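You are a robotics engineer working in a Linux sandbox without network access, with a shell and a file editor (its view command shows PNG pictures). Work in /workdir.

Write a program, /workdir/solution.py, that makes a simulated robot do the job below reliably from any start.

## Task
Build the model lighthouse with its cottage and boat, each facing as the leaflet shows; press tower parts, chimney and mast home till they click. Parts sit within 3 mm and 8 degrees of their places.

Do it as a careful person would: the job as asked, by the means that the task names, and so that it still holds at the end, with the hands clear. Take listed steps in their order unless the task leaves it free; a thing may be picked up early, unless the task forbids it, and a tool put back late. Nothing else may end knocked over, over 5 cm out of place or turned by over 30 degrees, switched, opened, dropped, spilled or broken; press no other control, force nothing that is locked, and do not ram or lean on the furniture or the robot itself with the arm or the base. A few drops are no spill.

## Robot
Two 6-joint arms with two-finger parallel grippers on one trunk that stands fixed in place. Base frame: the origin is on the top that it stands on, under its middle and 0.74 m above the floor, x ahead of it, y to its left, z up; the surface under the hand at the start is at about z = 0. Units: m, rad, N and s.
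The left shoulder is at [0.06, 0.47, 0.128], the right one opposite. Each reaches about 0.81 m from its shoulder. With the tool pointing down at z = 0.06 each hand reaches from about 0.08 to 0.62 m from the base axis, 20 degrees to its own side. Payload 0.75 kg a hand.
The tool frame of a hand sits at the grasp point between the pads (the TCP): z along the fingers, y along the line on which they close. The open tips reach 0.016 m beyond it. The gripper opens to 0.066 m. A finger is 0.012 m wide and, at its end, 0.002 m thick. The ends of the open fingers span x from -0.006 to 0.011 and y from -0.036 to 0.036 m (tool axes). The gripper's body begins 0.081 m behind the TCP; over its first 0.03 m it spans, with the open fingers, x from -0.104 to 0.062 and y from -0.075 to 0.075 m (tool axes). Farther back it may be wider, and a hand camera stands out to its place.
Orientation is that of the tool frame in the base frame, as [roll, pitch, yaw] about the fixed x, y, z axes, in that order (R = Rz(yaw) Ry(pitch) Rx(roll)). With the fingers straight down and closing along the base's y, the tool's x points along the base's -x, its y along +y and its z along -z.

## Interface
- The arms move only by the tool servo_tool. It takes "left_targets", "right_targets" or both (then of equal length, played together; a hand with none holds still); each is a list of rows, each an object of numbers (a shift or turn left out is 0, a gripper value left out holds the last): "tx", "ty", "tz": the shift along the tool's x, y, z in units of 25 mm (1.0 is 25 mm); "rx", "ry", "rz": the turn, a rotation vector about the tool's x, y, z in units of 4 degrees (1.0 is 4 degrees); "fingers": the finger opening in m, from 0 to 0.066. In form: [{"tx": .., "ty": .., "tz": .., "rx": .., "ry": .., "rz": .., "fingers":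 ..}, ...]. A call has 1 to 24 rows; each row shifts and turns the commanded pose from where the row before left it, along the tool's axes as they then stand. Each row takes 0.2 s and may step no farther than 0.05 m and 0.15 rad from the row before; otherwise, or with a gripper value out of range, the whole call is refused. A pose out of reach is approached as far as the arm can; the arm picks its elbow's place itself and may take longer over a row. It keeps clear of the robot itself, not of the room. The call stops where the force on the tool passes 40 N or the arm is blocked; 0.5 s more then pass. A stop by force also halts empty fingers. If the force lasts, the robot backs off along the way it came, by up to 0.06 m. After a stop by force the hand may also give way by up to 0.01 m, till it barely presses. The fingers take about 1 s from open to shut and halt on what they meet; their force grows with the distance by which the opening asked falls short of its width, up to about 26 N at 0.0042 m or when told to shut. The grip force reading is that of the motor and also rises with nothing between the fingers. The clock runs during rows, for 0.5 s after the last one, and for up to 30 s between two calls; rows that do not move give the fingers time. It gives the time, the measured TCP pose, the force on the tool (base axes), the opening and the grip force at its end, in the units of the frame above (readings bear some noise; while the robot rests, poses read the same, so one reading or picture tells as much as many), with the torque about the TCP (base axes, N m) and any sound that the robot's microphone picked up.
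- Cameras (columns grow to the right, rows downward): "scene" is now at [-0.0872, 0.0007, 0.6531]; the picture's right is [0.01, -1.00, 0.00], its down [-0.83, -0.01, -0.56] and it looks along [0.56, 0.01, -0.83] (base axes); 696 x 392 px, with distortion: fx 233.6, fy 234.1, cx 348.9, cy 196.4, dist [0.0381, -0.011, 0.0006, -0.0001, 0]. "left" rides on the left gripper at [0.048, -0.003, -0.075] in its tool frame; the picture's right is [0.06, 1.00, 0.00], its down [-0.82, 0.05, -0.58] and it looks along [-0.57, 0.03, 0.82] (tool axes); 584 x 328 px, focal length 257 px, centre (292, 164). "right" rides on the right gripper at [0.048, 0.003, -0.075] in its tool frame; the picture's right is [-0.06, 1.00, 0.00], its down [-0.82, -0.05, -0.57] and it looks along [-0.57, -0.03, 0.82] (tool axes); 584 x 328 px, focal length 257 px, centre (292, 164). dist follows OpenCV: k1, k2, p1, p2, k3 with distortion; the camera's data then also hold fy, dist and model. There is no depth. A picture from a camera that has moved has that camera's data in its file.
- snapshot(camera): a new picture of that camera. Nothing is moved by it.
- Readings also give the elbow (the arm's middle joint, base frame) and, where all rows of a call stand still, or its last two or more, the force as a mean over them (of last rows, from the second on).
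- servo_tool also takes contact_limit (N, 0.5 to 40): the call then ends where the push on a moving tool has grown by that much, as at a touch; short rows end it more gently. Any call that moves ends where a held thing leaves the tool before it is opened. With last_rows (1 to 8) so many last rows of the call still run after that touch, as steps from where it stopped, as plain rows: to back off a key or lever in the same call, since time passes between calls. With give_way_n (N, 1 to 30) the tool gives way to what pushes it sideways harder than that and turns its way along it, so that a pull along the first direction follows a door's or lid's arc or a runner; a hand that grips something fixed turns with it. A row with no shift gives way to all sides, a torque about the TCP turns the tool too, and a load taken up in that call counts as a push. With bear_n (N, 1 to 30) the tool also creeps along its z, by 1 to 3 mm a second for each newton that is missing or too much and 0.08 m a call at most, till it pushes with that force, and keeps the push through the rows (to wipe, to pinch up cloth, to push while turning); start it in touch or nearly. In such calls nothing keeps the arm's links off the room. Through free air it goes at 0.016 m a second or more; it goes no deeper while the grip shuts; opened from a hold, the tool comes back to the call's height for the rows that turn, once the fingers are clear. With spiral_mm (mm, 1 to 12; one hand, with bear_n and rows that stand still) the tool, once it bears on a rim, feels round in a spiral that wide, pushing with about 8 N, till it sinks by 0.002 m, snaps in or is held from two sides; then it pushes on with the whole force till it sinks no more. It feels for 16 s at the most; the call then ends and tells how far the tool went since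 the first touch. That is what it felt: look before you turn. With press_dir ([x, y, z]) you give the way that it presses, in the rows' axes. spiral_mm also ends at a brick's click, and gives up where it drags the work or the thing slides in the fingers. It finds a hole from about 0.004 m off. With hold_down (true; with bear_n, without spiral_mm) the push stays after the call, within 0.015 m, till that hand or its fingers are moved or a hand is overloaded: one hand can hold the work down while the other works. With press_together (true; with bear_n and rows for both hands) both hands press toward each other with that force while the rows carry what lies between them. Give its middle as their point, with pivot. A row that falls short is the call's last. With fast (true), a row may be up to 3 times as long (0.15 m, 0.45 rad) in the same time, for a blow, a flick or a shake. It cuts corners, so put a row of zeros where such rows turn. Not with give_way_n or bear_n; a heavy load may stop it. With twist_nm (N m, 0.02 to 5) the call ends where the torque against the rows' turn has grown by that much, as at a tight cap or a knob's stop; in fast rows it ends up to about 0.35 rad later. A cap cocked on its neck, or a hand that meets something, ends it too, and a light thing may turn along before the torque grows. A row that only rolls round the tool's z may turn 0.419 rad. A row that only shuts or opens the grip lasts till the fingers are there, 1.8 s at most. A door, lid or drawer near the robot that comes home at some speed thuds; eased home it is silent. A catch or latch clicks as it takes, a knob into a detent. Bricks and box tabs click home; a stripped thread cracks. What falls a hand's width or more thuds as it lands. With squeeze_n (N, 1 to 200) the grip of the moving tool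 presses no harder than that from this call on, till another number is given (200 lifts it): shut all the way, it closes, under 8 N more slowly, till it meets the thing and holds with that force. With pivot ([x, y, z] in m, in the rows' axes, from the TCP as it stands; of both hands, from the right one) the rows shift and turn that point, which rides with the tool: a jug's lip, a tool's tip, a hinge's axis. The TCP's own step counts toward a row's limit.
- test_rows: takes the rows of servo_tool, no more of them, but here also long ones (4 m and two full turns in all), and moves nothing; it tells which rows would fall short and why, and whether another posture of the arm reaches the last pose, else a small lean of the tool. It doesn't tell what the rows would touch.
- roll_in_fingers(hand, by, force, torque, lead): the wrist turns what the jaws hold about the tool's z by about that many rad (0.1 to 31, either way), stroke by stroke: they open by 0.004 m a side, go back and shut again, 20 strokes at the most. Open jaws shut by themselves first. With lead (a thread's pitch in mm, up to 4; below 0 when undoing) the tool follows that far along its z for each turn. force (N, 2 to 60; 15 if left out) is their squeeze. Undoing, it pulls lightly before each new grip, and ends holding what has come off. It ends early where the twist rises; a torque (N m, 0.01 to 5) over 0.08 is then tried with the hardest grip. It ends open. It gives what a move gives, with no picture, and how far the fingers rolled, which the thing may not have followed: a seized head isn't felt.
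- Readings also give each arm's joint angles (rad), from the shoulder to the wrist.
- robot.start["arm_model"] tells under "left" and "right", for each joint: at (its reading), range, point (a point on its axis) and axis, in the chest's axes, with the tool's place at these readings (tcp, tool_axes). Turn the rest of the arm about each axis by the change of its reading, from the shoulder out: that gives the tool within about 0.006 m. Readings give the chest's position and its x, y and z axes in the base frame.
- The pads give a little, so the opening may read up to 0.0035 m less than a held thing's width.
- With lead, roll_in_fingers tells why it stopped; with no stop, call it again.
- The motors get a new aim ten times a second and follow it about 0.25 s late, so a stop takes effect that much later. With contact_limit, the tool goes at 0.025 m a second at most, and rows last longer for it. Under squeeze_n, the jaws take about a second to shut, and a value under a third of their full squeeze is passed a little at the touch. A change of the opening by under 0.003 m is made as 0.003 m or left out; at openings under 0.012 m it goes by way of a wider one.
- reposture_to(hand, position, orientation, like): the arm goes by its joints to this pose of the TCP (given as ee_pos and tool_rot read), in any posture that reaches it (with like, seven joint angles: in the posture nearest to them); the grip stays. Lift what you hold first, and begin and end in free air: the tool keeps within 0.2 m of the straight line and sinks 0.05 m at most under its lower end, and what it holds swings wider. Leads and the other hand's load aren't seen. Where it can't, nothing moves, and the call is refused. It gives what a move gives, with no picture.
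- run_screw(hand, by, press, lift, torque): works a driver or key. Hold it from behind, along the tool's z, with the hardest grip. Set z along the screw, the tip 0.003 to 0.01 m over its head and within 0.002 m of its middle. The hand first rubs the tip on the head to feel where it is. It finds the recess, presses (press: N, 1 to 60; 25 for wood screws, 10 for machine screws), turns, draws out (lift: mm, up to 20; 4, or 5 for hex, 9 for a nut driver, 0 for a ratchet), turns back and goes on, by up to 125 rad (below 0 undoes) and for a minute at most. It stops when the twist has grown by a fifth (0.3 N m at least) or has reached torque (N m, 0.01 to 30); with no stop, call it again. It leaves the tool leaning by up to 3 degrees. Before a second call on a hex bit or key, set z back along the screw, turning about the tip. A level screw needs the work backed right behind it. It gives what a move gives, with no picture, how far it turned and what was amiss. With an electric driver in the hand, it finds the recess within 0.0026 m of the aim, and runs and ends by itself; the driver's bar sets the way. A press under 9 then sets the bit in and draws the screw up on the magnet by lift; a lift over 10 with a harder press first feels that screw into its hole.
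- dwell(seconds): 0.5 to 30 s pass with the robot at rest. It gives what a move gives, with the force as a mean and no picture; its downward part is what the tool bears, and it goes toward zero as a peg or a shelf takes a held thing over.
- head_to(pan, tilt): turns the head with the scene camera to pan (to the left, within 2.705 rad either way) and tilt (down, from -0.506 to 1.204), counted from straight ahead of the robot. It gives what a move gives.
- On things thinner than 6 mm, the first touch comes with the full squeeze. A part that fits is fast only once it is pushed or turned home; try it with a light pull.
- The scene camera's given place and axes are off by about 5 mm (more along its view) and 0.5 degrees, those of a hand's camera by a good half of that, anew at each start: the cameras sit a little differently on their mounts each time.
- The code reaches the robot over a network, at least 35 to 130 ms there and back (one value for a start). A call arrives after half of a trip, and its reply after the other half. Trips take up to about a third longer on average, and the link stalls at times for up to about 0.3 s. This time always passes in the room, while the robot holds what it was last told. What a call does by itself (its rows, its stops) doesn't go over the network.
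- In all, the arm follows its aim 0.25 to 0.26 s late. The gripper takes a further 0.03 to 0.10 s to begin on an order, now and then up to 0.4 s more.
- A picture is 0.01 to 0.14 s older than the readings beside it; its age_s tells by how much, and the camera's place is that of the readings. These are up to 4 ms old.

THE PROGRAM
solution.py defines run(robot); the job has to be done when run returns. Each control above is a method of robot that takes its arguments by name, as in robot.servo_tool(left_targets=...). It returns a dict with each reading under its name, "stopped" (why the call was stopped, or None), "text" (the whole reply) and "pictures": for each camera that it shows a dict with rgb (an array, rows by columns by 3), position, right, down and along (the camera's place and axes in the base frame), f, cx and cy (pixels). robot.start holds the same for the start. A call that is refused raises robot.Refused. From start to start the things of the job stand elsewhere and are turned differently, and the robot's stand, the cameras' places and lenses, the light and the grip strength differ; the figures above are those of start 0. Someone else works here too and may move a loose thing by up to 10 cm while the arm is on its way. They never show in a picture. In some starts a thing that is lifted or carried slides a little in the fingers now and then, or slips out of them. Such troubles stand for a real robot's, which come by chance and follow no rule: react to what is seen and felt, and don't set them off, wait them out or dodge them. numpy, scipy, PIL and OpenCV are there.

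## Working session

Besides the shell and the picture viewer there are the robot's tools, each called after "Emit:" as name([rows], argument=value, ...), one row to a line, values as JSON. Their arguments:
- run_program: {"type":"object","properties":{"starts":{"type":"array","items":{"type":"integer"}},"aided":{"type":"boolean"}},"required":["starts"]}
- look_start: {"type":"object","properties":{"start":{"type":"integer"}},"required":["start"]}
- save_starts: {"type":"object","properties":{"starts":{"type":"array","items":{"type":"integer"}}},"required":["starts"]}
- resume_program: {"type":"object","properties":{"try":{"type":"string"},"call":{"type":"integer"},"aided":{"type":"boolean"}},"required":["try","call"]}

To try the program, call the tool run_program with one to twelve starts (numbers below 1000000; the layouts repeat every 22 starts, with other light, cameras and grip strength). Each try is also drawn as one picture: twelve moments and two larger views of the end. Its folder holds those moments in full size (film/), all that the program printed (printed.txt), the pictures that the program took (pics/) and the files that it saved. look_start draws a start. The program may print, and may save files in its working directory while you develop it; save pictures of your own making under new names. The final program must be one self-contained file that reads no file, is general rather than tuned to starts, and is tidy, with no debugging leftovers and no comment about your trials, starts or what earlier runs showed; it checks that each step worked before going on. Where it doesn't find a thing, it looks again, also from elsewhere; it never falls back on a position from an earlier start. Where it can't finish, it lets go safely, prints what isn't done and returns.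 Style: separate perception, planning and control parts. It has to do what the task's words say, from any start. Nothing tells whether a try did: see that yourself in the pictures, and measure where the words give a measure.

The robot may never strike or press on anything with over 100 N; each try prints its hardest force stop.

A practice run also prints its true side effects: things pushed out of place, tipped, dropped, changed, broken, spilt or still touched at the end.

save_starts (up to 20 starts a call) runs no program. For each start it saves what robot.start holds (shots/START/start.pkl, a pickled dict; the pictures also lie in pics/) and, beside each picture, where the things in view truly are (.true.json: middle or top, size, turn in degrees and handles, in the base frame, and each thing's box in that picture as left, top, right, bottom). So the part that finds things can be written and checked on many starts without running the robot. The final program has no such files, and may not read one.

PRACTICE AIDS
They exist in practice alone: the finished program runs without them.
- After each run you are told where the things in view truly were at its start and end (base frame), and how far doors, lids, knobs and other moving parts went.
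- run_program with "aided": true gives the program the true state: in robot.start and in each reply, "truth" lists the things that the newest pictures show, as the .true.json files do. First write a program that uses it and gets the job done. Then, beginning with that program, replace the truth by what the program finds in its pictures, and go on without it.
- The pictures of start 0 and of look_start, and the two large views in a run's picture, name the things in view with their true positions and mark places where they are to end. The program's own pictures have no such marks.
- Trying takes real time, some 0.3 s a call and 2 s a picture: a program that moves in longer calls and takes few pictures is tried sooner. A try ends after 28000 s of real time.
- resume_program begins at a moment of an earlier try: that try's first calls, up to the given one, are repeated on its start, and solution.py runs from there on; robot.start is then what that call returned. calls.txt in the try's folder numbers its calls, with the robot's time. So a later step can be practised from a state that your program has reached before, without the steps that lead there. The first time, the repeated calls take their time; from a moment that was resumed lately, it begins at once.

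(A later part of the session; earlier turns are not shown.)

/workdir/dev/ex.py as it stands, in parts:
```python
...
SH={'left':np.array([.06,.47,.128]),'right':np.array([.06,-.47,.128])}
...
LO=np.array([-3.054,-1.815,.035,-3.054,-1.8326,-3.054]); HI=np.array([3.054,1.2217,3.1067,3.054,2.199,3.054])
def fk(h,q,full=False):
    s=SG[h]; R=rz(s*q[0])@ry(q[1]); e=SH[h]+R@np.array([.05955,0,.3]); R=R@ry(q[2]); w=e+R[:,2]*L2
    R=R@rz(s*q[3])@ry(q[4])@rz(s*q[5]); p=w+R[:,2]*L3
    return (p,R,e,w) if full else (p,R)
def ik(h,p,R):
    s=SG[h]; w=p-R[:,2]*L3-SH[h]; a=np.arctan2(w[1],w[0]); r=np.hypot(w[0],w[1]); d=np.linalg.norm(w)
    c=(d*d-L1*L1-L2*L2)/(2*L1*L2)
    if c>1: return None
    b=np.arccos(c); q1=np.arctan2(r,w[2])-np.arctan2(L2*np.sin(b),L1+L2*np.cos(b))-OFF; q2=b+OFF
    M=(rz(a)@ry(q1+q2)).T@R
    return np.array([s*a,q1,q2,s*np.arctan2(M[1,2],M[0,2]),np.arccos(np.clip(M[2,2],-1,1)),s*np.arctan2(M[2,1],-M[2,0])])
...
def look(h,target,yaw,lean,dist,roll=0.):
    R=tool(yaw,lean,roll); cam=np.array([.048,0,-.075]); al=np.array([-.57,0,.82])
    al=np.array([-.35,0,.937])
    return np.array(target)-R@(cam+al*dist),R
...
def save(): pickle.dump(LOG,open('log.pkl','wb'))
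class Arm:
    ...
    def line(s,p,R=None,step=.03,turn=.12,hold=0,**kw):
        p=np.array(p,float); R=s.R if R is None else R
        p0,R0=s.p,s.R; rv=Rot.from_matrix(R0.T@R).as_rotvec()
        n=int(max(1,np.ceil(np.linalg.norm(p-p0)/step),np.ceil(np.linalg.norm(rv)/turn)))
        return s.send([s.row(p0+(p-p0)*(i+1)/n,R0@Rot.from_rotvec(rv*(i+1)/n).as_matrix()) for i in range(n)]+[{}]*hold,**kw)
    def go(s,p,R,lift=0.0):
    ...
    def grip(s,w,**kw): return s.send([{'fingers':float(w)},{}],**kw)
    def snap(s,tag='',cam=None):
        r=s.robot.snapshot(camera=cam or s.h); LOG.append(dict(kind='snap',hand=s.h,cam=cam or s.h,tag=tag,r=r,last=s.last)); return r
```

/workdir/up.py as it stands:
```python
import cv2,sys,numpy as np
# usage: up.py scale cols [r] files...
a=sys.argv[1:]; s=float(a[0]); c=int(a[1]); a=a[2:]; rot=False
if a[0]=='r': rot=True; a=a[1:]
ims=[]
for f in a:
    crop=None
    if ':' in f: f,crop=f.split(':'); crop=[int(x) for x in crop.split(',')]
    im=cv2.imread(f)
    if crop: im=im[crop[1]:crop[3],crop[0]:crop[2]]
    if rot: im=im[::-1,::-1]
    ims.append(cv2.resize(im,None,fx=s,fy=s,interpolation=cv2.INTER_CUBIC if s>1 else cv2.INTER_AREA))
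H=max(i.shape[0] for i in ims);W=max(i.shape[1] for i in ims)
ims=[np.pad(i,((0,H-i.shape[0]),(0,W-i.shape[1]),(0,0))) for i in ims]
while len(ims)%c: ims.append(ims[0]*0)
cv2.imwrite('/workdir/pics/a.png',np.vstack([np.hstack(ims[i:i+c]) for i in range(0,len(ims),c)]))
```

View /workdir/pics/a.png

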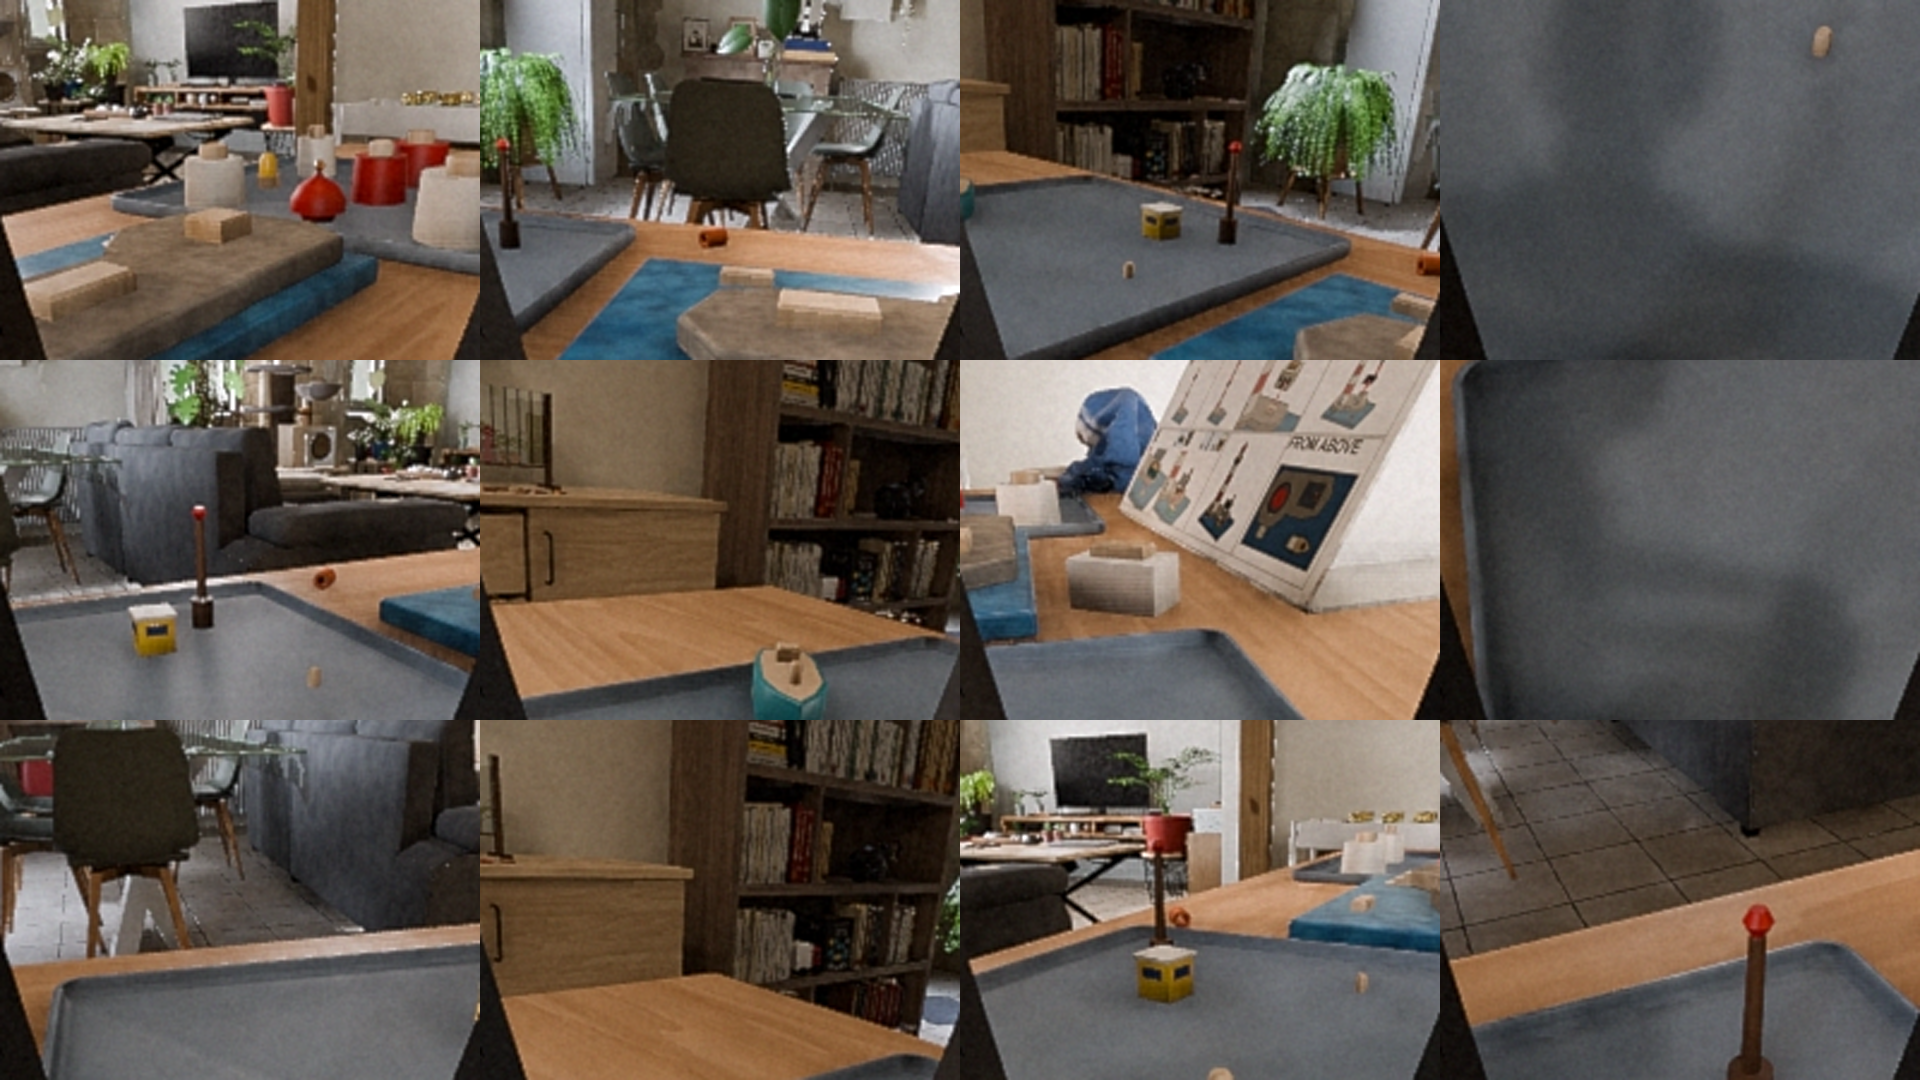

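```bash
cd /workdir/runs/005_start0/pics; F=($(ls *.png | tail -n +4)); python3 /workdir/up.py 2.6 4 r $(for f in ${F[@]:4:12}; do echo $f:200,20,380,170; done)
```

```text
(no output)
```

View /workdir/pics/a.png

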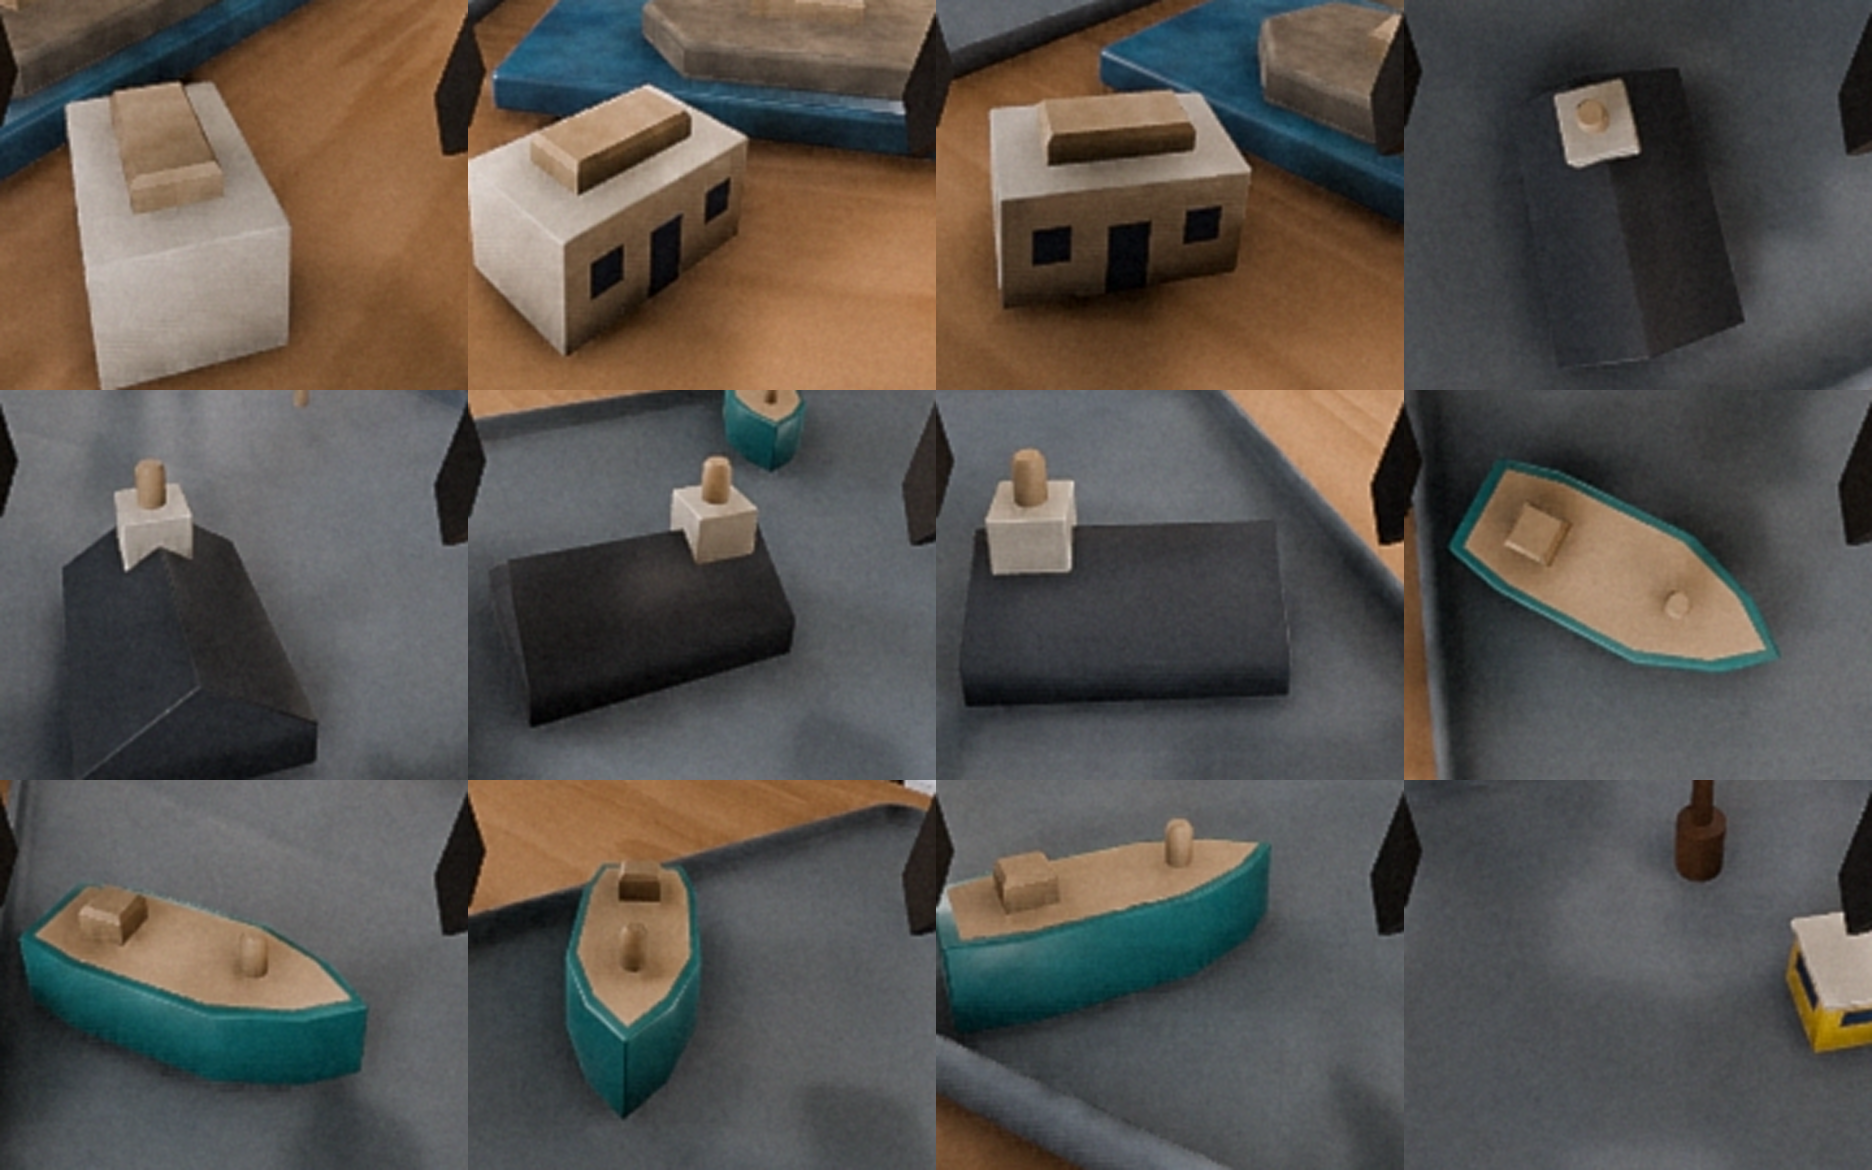

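```bash
cd /workdir/runs/005_start0/pics; python3 /workdir/up.py 2.2 5 r 062_left.png:150,10,320,170 065_left.png:200,20,370,180 $(for f in 082 085 089 092 096 099 103 106 109 113 116 119 123 126; do echo ${f}_right.png:205,15,375,175; done)
```

```text
(no output)
```

View /workdir/pics/a.png

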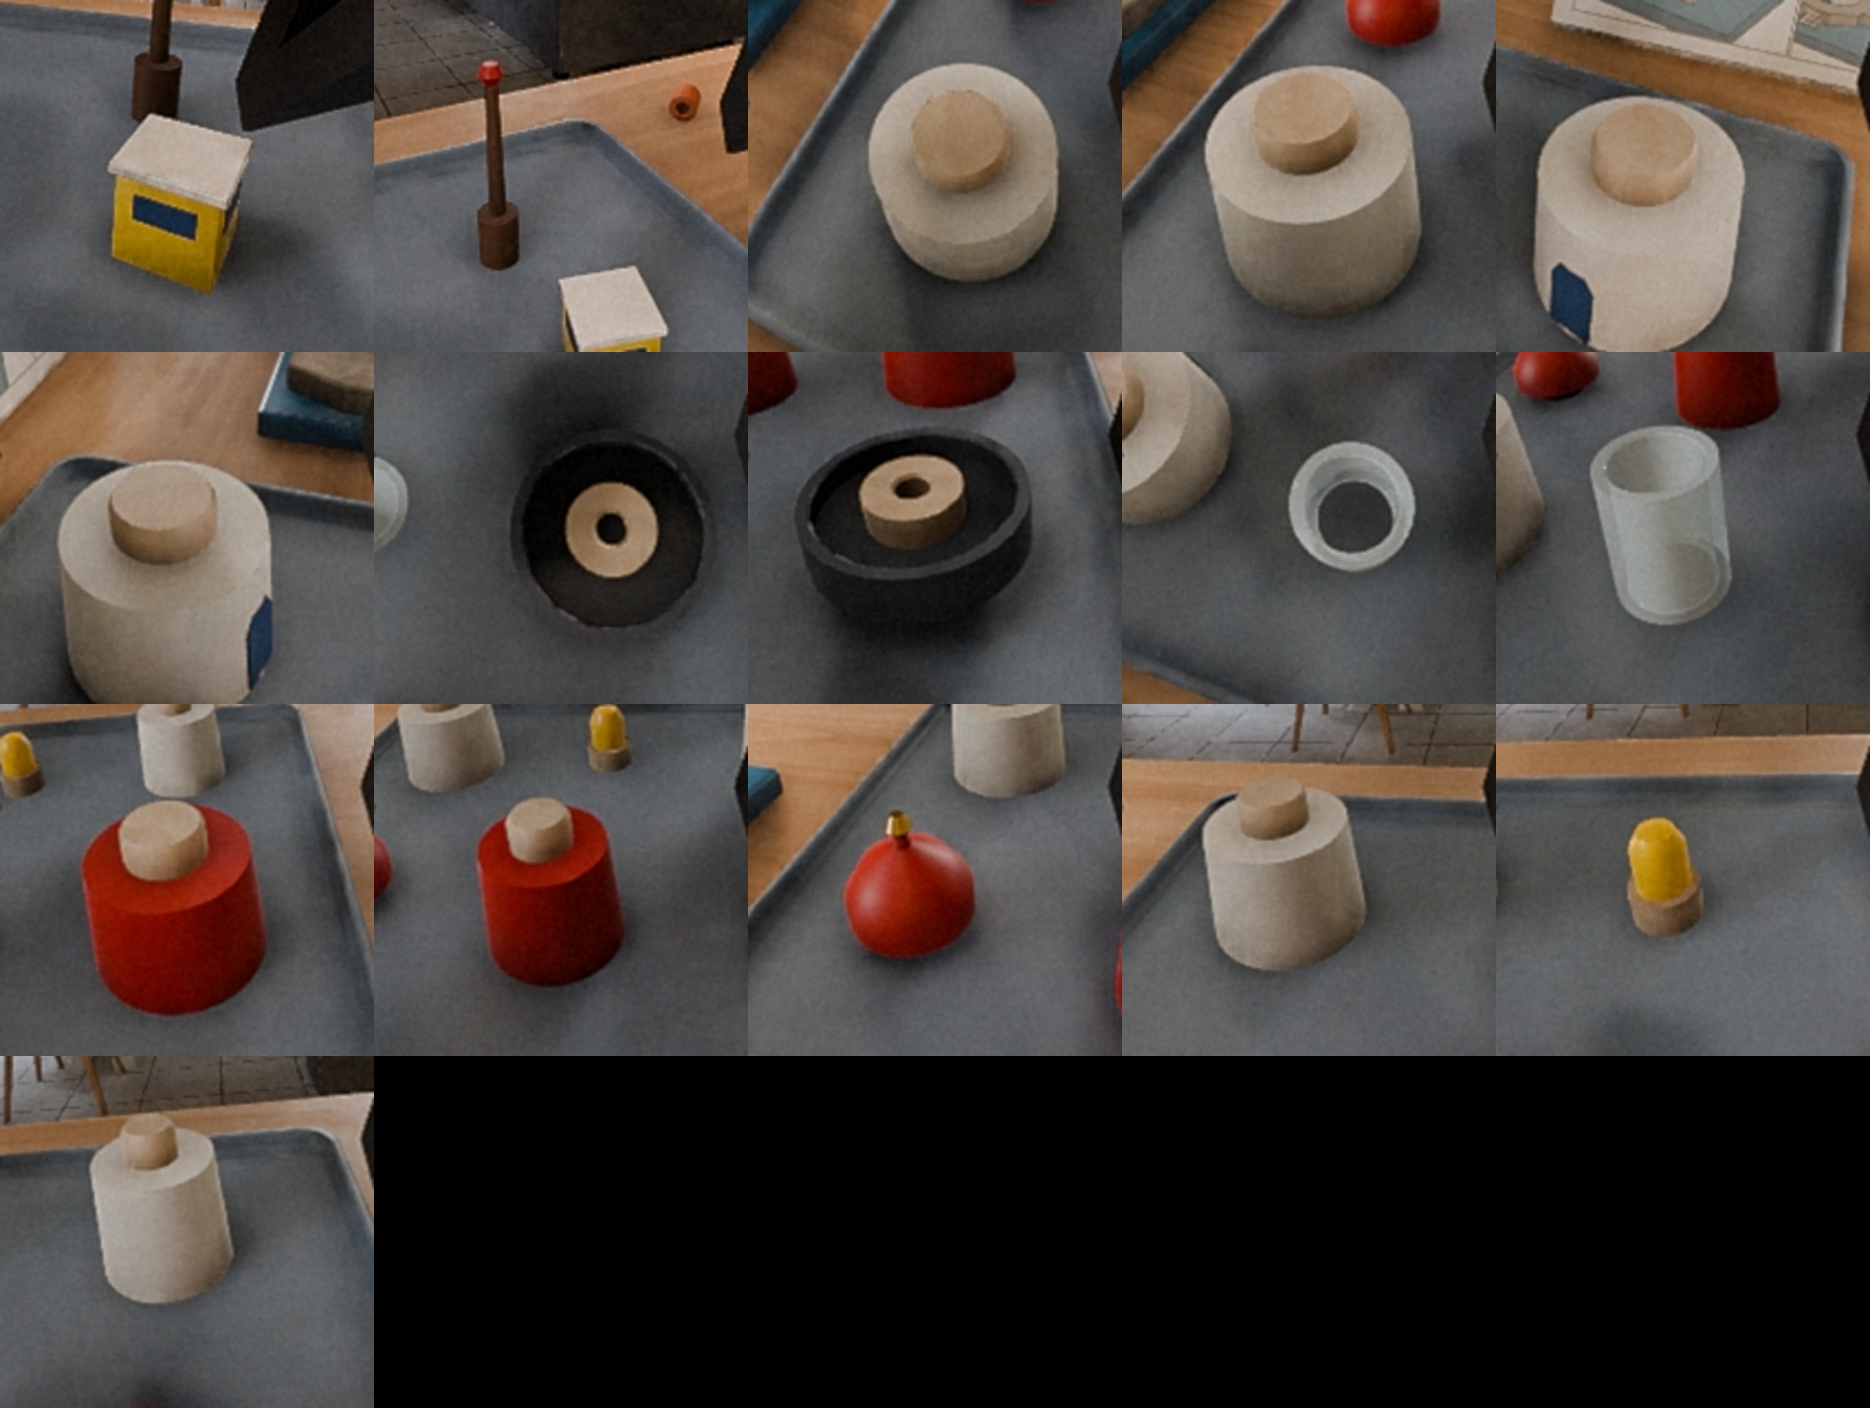

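```bash
cd /workdir/runs/005_start0/pics; python3 /workdir/up.py 1.1 3 r 069_left.png 074_left.png 076_left.png 078_left.png 130_right.png 133_left.png 134_right.png 137_left.png; cp /workdir/pics/a.png /workdir/pics/b.png;  python3 /workdir/up.py 3.5 2 135_scene.png:220,30,480,190 138_scene.png:220,30,480,190
```

```text
(no output)
```

View /workdir/pics/b.png

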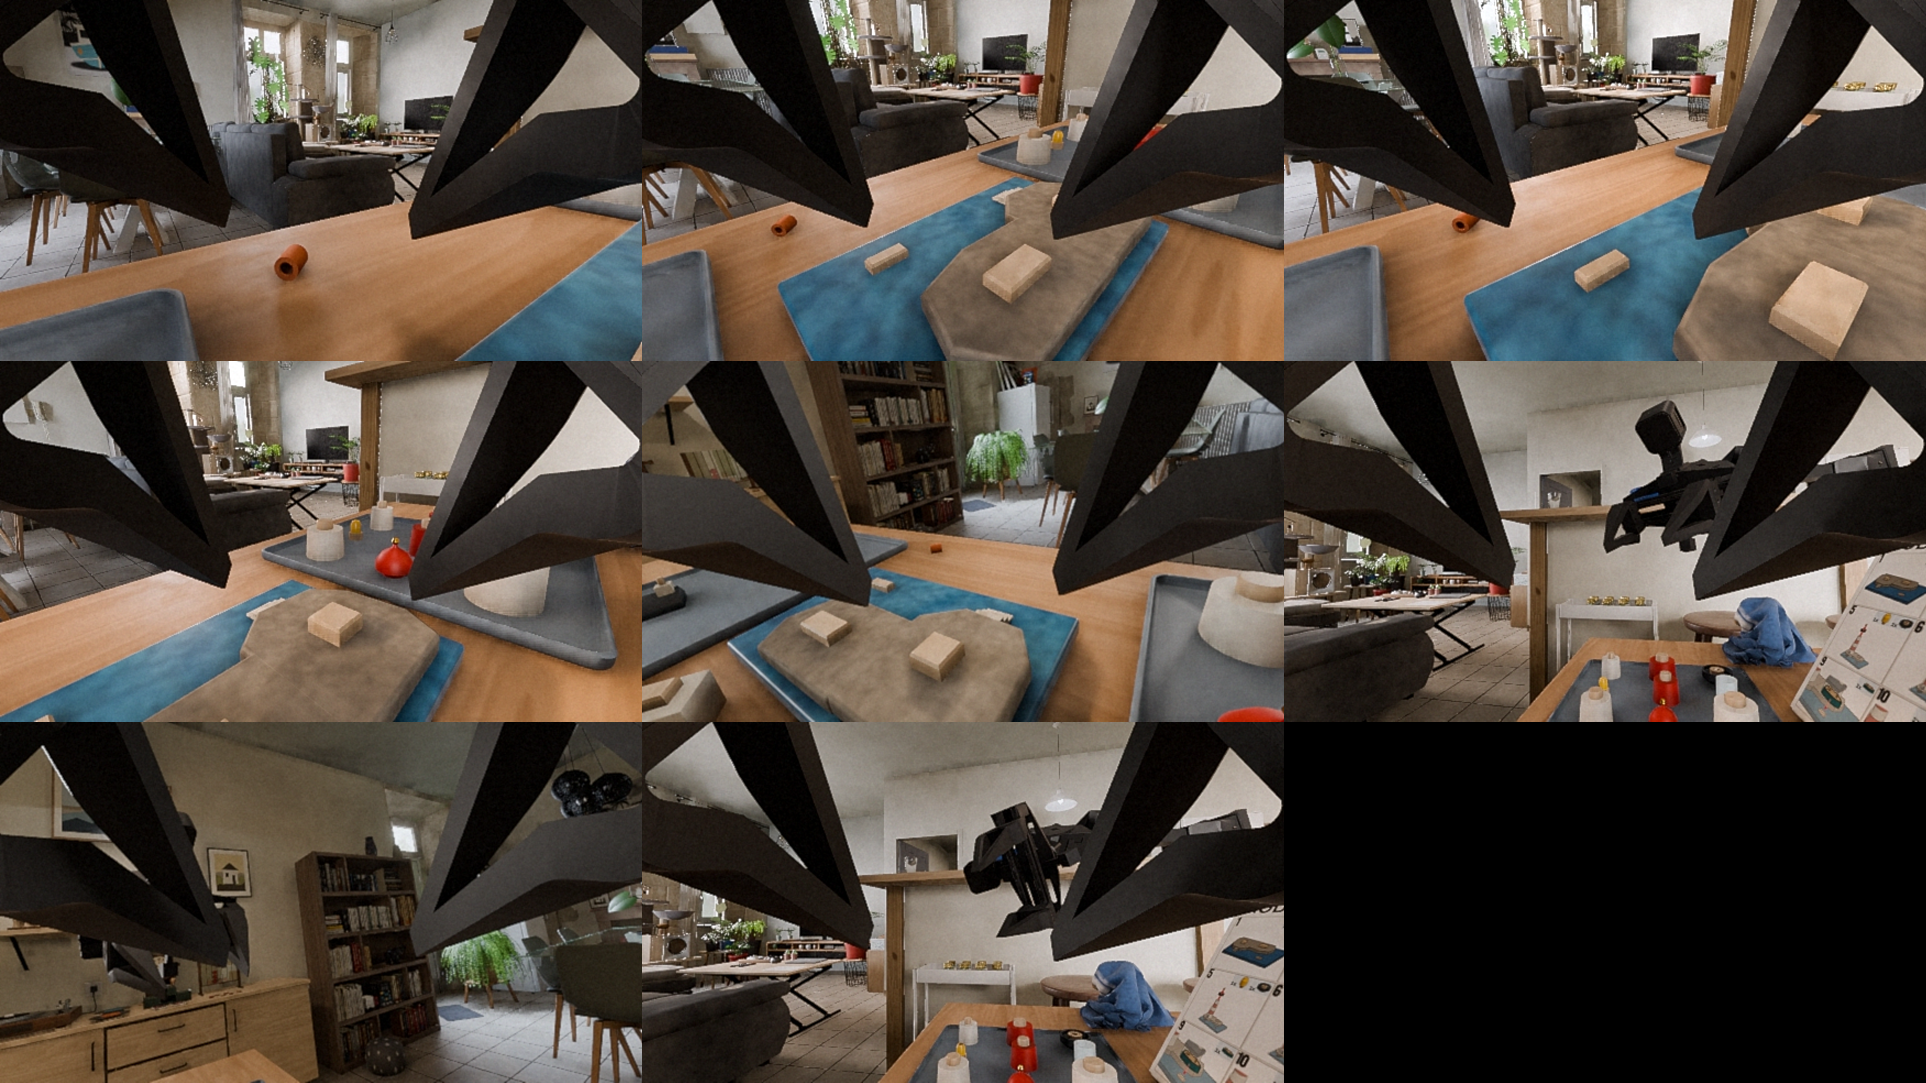

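View /workdir/pics/a.png

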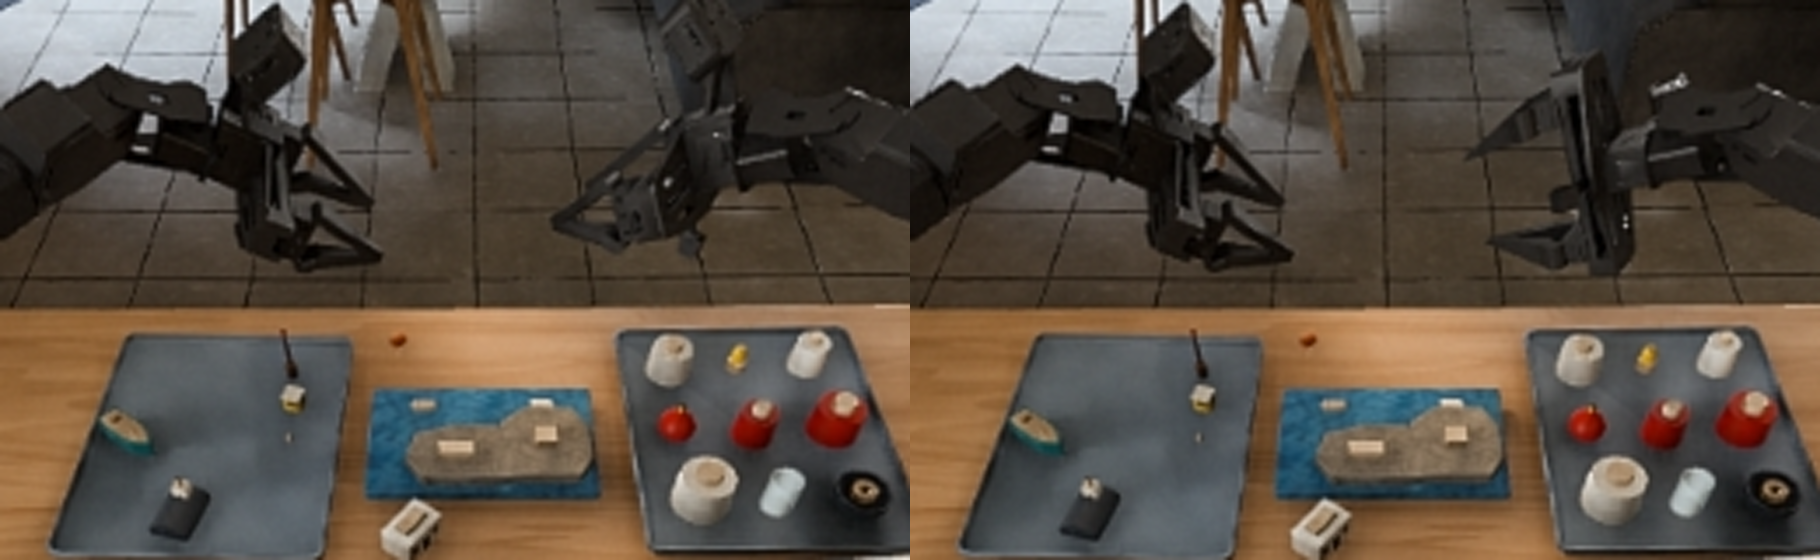

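```bash
cd /workdir; python3 - <<'E'
import pickle
L=pickle.load(open('runs/005_start0/log.pkl','rb'))
seen=set()
for l in L:
    for t in l['r'].get('truth',[]):
        k=(t['name'],tuple(t['centre']))
        if k not in seen and (t['name'] in('lighthouse leaflet','wheelhouse','cottage roof') or not any(t['name']==s[0] for s in seen)) and t['name'] in('lighthouse leaflet','wheelhouse','cottage roof'): print(l['kind'],l.get('tag'),t)
        seen.add(k)
print({k[0] for k in seen})
E
cat >> dev/ex.py <<'E'
def leaf_clear(h,q,top=((0.21,-0.33,.266),(0.18,0.11,.266)),bot=((0.29,-0.325,0),(0.26,0.115,0))):
    p,R,e,w=fk(h,q,True); t=np.linspace(0,1,12)[:,None]
    pts=np.vstack([SH[h]+(e-SH[h])*t,e+(w-e)*t,w+(p-w)*t,p+R@np.array([-.09,0,-.11]),p+R@np.array([0,.06,-.1]),p+R@np.array([0,-.06,-.1])])
    a=np.array(top[0])+(np.array(top[1])-top[0])*np.linspace(0,1,30)[:,None]; b=np.array(bot[0])+(np.array(bot[1])-bot[0])*np.linspace(0,1,30)[:,None]
    S=np.vstack([a+(b-a)*u for u in np.linspace(0,1,15)])
    return np.linalg.norm(pts[:,None]-S[None],axis=2).min()
def lowest(p,R): return min((p+R@np.array(v))[2] for v in [(-.104,.02,-.11),(-.104,-.02,-.11),(.062,0,-.08),(0,.075,-.09),(0,-.075,-.09),(0,.036,.016),(0,-.036,.016),(0,0,-.17)])
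E
cat > solution.py <<'E'
import sys; sys.path.insert(0,'/workdir/dev')
from ex import *
def run(robot):
    T={t['name']:t for t in robot.start['truth']}
    L,R=Arm(robot,'left'),Arm(robot,'right')
    L.quiet=R.quiet=True
    rng=np.random.default_rng(1)
    def az(h,p): return np.degrees(np.arctan2(p[1]-SH[h][1],p[0]-SH[h][0]))
    R.line([.42,-.33,.2]); L.line([.40,.25,.22])
    c=np.array(T['model island']['centre'])
    for A in (L,R):
        home=(A.p,A.R); n=0
        while n<30:
            roll=[0,0,0,90,170,-90][n//5]+rng.uniform(-10,10)
            lean=rng.uniform(0,50) if roll<45 and roll>-45 else rng.uniform(10,60)
            p,Q=look(A.h,c+rng.uniform(-.02,.02,3)*[1,1,0],az(A.h,c)+rng.uniform(-70,70),lean,rng.uniform(.2,.3),roll)
            q=ik(A.h,p,Q)
            if q is None or (q<LO+.05).any() or (q>HI-.05).any() or q[2]<.5 or q[4]<.3: continue
            q0=ik(A.h,A.p,A.R); path=[q0+(q-q0)*u for u in np.linspace(0,1,12)]
            if any(leaf_clear(A.h,x)<.07 or lowest(*fk(A.h,x))<.085 for x in path[1:]): continue
            A.go(p,Q); A.snap('island'); n+=1
            if n in(1,):
                for w in (.045,.03,.012,0,.066): A.grip(w); A.snap('fingers')
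        A.go(*home)
    save()
E
```

```text
move None {'name': 'cottage roof', 'centre': [0.422, 0.295, 0.023], 'size': [0.056, 0.04, 0.038], 'yaw': -12.0, 'tilt': 0, 'foot_top_z': [0.004, 0.042]}
move None {'name': 'wheelhouse', 'centre': [0.603, 0.241, 0.014], 'size': [0.02, 0.02, 0.02], 'yaw': -98.0, 'tilt': 0, 'foot_top_z': [0.004, 0.024]}
snap leaflet {'name': 'lighthouse leaflet', 'centre': [0.232, -0.11, 0.133], 'size': [0.42, 0.193, 0.265], 'yaw': 95.0, 'tilt': 0, 'foot_top_z': [0.0, 0.265]}
move None {'name': 'lighthouse leaflet', 'centre': [0.231, -0.111, 0.133], 'size': [0.42, 0.193, 0.265], 'yaw': 95.0, 'tilt': 0, 'foot_top_z': [0.0, 0.265]}
move None {'name': 'cottage roof', 'centre': [0.423, 0.294, 0.023], 'size': [0.056, 0.04, 0.038], 'yaw': -14.0, 'tilt': 0, 'foot_top_z': [0.004, 0.042]}
move None {'name': 'wheelhouse', 'centre': [0.578, 0.195, 0.014], 'size': [0.02, 0.02, 0.02], 'yaw': -104.0, 'tilt': 0, 'foot_top_z': [0.004, 0.024]}
{'tower foot', 'model fishing boat', 'lantern dome', 'lighthouse leaflet', 'cottage roof', 'model mast', 'wheelhouse', 'narrow white tower ring', 'model chimney', 'narrow red tower ring', 'wide red tower ring', 'tower gallery', 'model beacon', 'lantern glass', 'wide white tower ring', 'model cottage', 'first lighthouse tray', 'model island', 'blue t-shirt', 'second lighthouse tray'}
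```

Emit:
run_program(starts=[0], aided=true)

```text
start 0: the program ran to its end; ended at 187 s after 150 calls; force stops 0; side effects: none; picture: runs/006_start0/film.png
truly, at the start (base frame, m): model island middle [0.52, -0.01, 0.02], turned 90.0 degrees; model beacon middle [0.637, -0.3, 0.02], turned 91.0 degrees; model cottage middle [0.396, 0.059, 0.018], turned -36.0 degrees; cottage roof middle [0.422, 0.295, 0.023], turned -12.0 degrees; model fishing boat middle [0.528, 0.366, 0.018], turned -128.0 degrees; wheelhouse middle [0.603, 0.241, 0.014], turned -98.0 degrees; tower foot middle [0.441, -0.23, 0.028], turned 76.0 degrees; wide red tower ring middle [0.538, -0.384, 0.026], turned 91.0 degrees; wide white tower ring middle [0.631, -0.223, 0.026], turned 91.0 degrees; narrow red tower ring middle [0.532, -0.299, 0.026], turned 91.0 degrees; narrow white tower ring middle [0.638, -0.378, 0.026], turned 91.0 degrees; tower gallery middle [0.438, -0.385, 0.015], turned 91.0 degrees; lantern glass middle [0.437, -0.305, 0.023], turned 91.0 degrees; lantern dome middle [0.536, -0.219, 0.024], turned 91.0 degrees; model chimney middle [0.684, 0.086, 0.007], turned -141.0 degrees; model mast middle [0.627, 0.204, 0.036], turned 89.0 degrees
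truly, at the end (base frame, m): model island middle [0.52, -0.01, 0.02], turned 90.0 degrees; model beacon middle [0.637, -0.3, 0.02], turned 91.0 degrees; model cottage middle [0.396, 0.059, 0.018], turned -36.0 degrees; cottage roof middle [0.422, 0.295, 0.023], turned -12.0 degrees; model fishing boat middle [0.528, 0.366, 0.018], turned -128.0 degrees; wheelhouse middle [0.603, 0.241, 0.014], turned -98.0 degrees; tower foot middle [0.441, -0.23, 0.028], turned 76.0 degrees; wide red tower ring middle [0.538, -0.384, 0.026], turned 91.0 degrees; wide white tower ring middle [0.631, -0.223, 0.026], turned 91.0 degrees; narrow red tower ring middle [0.532, -0.299, 0.026], turned 91.0 degrees; narrow white tower ring middle [0.638, -0.378, 0.026], turned 91.0 degrees; tower gallery middle [0.438, -0.385, 0.015], turned 91.0 degrees; lantern glass middle [0.437, -0.305, 0.023], turned 91.0 degrees; lantern dome middle [0.536, -0.219, 0.024], turned 91.0 degrees; model chimney middle [0.684, 0.086, 0.007], turned -141.0 degrees; model mast middle [0.627, 0.204, 0.036], turned 89.0 degrees
```

```bash
cd /workdir; python3 - <<'E'
import pickle
L=pickle.load(open('runs/005_start0/log.pkl','rb'))
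seen=set()
for l in L:
    for t in l['r'].get('truth',[]):
        if t['name'] not in seen and ('tray' in t['name'] or 'shirt' in t['name']): print(t); seen.add(t['name'])
E
cd runs/006_start0/pics; F=($(ls *.png | tail -n +4)); echo ${F[@]}; python3 /workdir/up.py 0.8 4 r ${F[@]:0:6} ${F[@]:20:2} ${F[@]:25:8}
```

```text
{'name': 'first lighthouse tray', 'centre': [0.537, -0.304, 0.007], 'size': [0.27, 0.32, 0.014], 'yaw': 91.0, 'tilt': 0, 'foot_top_z': [0.0, 0.014]}
{'name': 'second lighthouse tray', 'centre': [0.529, 0.276, 0.007], 'size': [0.27, 0.32, 0.013], 'yaw': 89.0, 'tilt': 0, 'foot_top_z': [0.0, 0.013]}
{'name': 'blue t-shirt', 'centre': [0.301, -0.555, 0.039], 'corners': [[0.375, -0.612, 0.004], [0.363, -0.463, 0.015], [0.204, -0.529, 0.007], [0.211, -0.622, 0.028]], 'top_z': 0.137, 'own_corners': [[0.297, -0.478, 0.007], [0.328, -0.561, 0.002], [0.201, -0.575, 0.001], [0.373, -0.499, 0.003]], 'lies_open': 0.15, 'neck': [0.226, -0.616, 0.007]}
005_left.png 007_left.png 009_left.png 011_left.png 014_left.png 016_left.png 018_left.png 020_left.png 023_left.png 025_left.png 028_left.png 030_left.png 032_left.png 035_left.png 037_left.png 039_left.png 042_left.png 044_left.png 046_left.png 048_left.png 051_left.png 053_left.png 055_left.png 058_left.png 060_left.png 062_left.png 065_left.png 067_left.png 071_left.png 074_left.png 076_left.png 078_left.png 081_left.png 083_left.png 085_left.png 089_right.png 091_right.png 094_right.png 096_right.png 098_right.png 100_right.png 103_right.png 105_right.png 107_right.png 110_right.png 112_right.png 114_right.png 117_right.png 119_right.png 121_right.png 124_right.png 126_right.png 128_right.png 130_right.png 132_right.png 135_right.png 137_right.png 139_right.png 141_right.png 144_right.png 148_right.png 152_right.png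 154_right.png 158_right.png 162_right.png 165_right.png 168_right.png 170_right.png 172_right.png 174_right.png
```

View /workdir/pics/a.png

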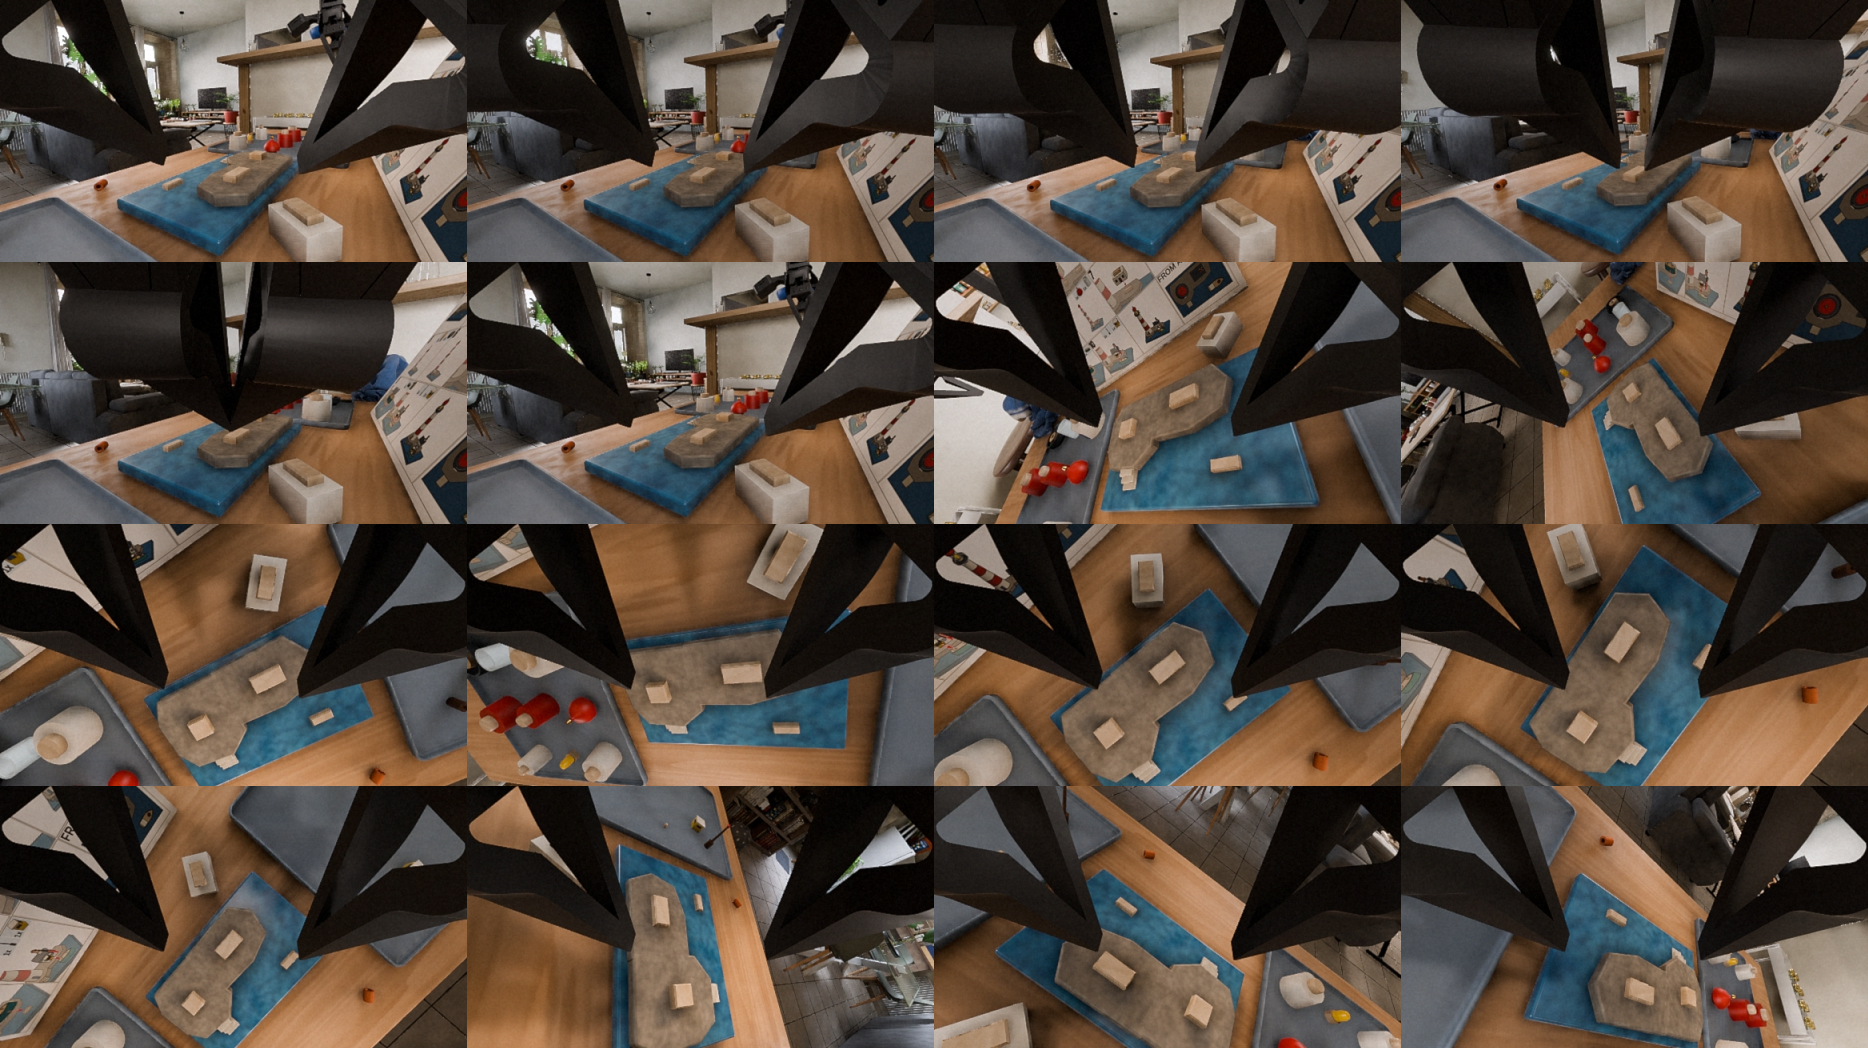

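```bash
mkdir -p /workdir/src; cd /workdir; cat > dev/rect.py <<'E'
import sys; sys.path.insert(0,'/workdir/dev')
from ex import *
import cv2
L=[l for l in pickle.load(open('runs/006_start0/log.pkl','rb')) if l['kind']=='snap']
def rect(k,z,c=(.52,-.01),s=2500,W=800,H=560):
    P=L[k]['r']['pictures'][L[k]['cam']]
    u,v=np.meshgrid(np.arange(W),np.arange(H)); ix=(u-W/2)/s; iy=-(v-H/2)/s
    X=np.stack([c[0]-iy,c[1]+ix,np.full(u.shape,z)],-1)-P['position']
    d=X@P['along']; return cv2.remap(P['rgb'][...,::-1],(X@P['right']/d*P['f']+P['cx']-.5).astype('f4'),(X@P['down']/d*P['f']+P['cy']-.5).astype('f4'),cv2.INTER_CUBIC)
ims=[rect(k,.03) for k in (27,28,29,30)]
for im in ims:
    for x in range(-120,121,20):
        for y in range(-80,81,20): cv2.circle(im,(400+int(x*2.5),280-int(y*2.5)),1,(0,255,255) if x or y else (0,0,255),-1)
cv2.imwrite('pics/a.png',np.vstack([np.hstack(ims[:2]),np.hstack(ims[2:])]))
E
python3 dev/rect.py
```

```text
(no output)
```

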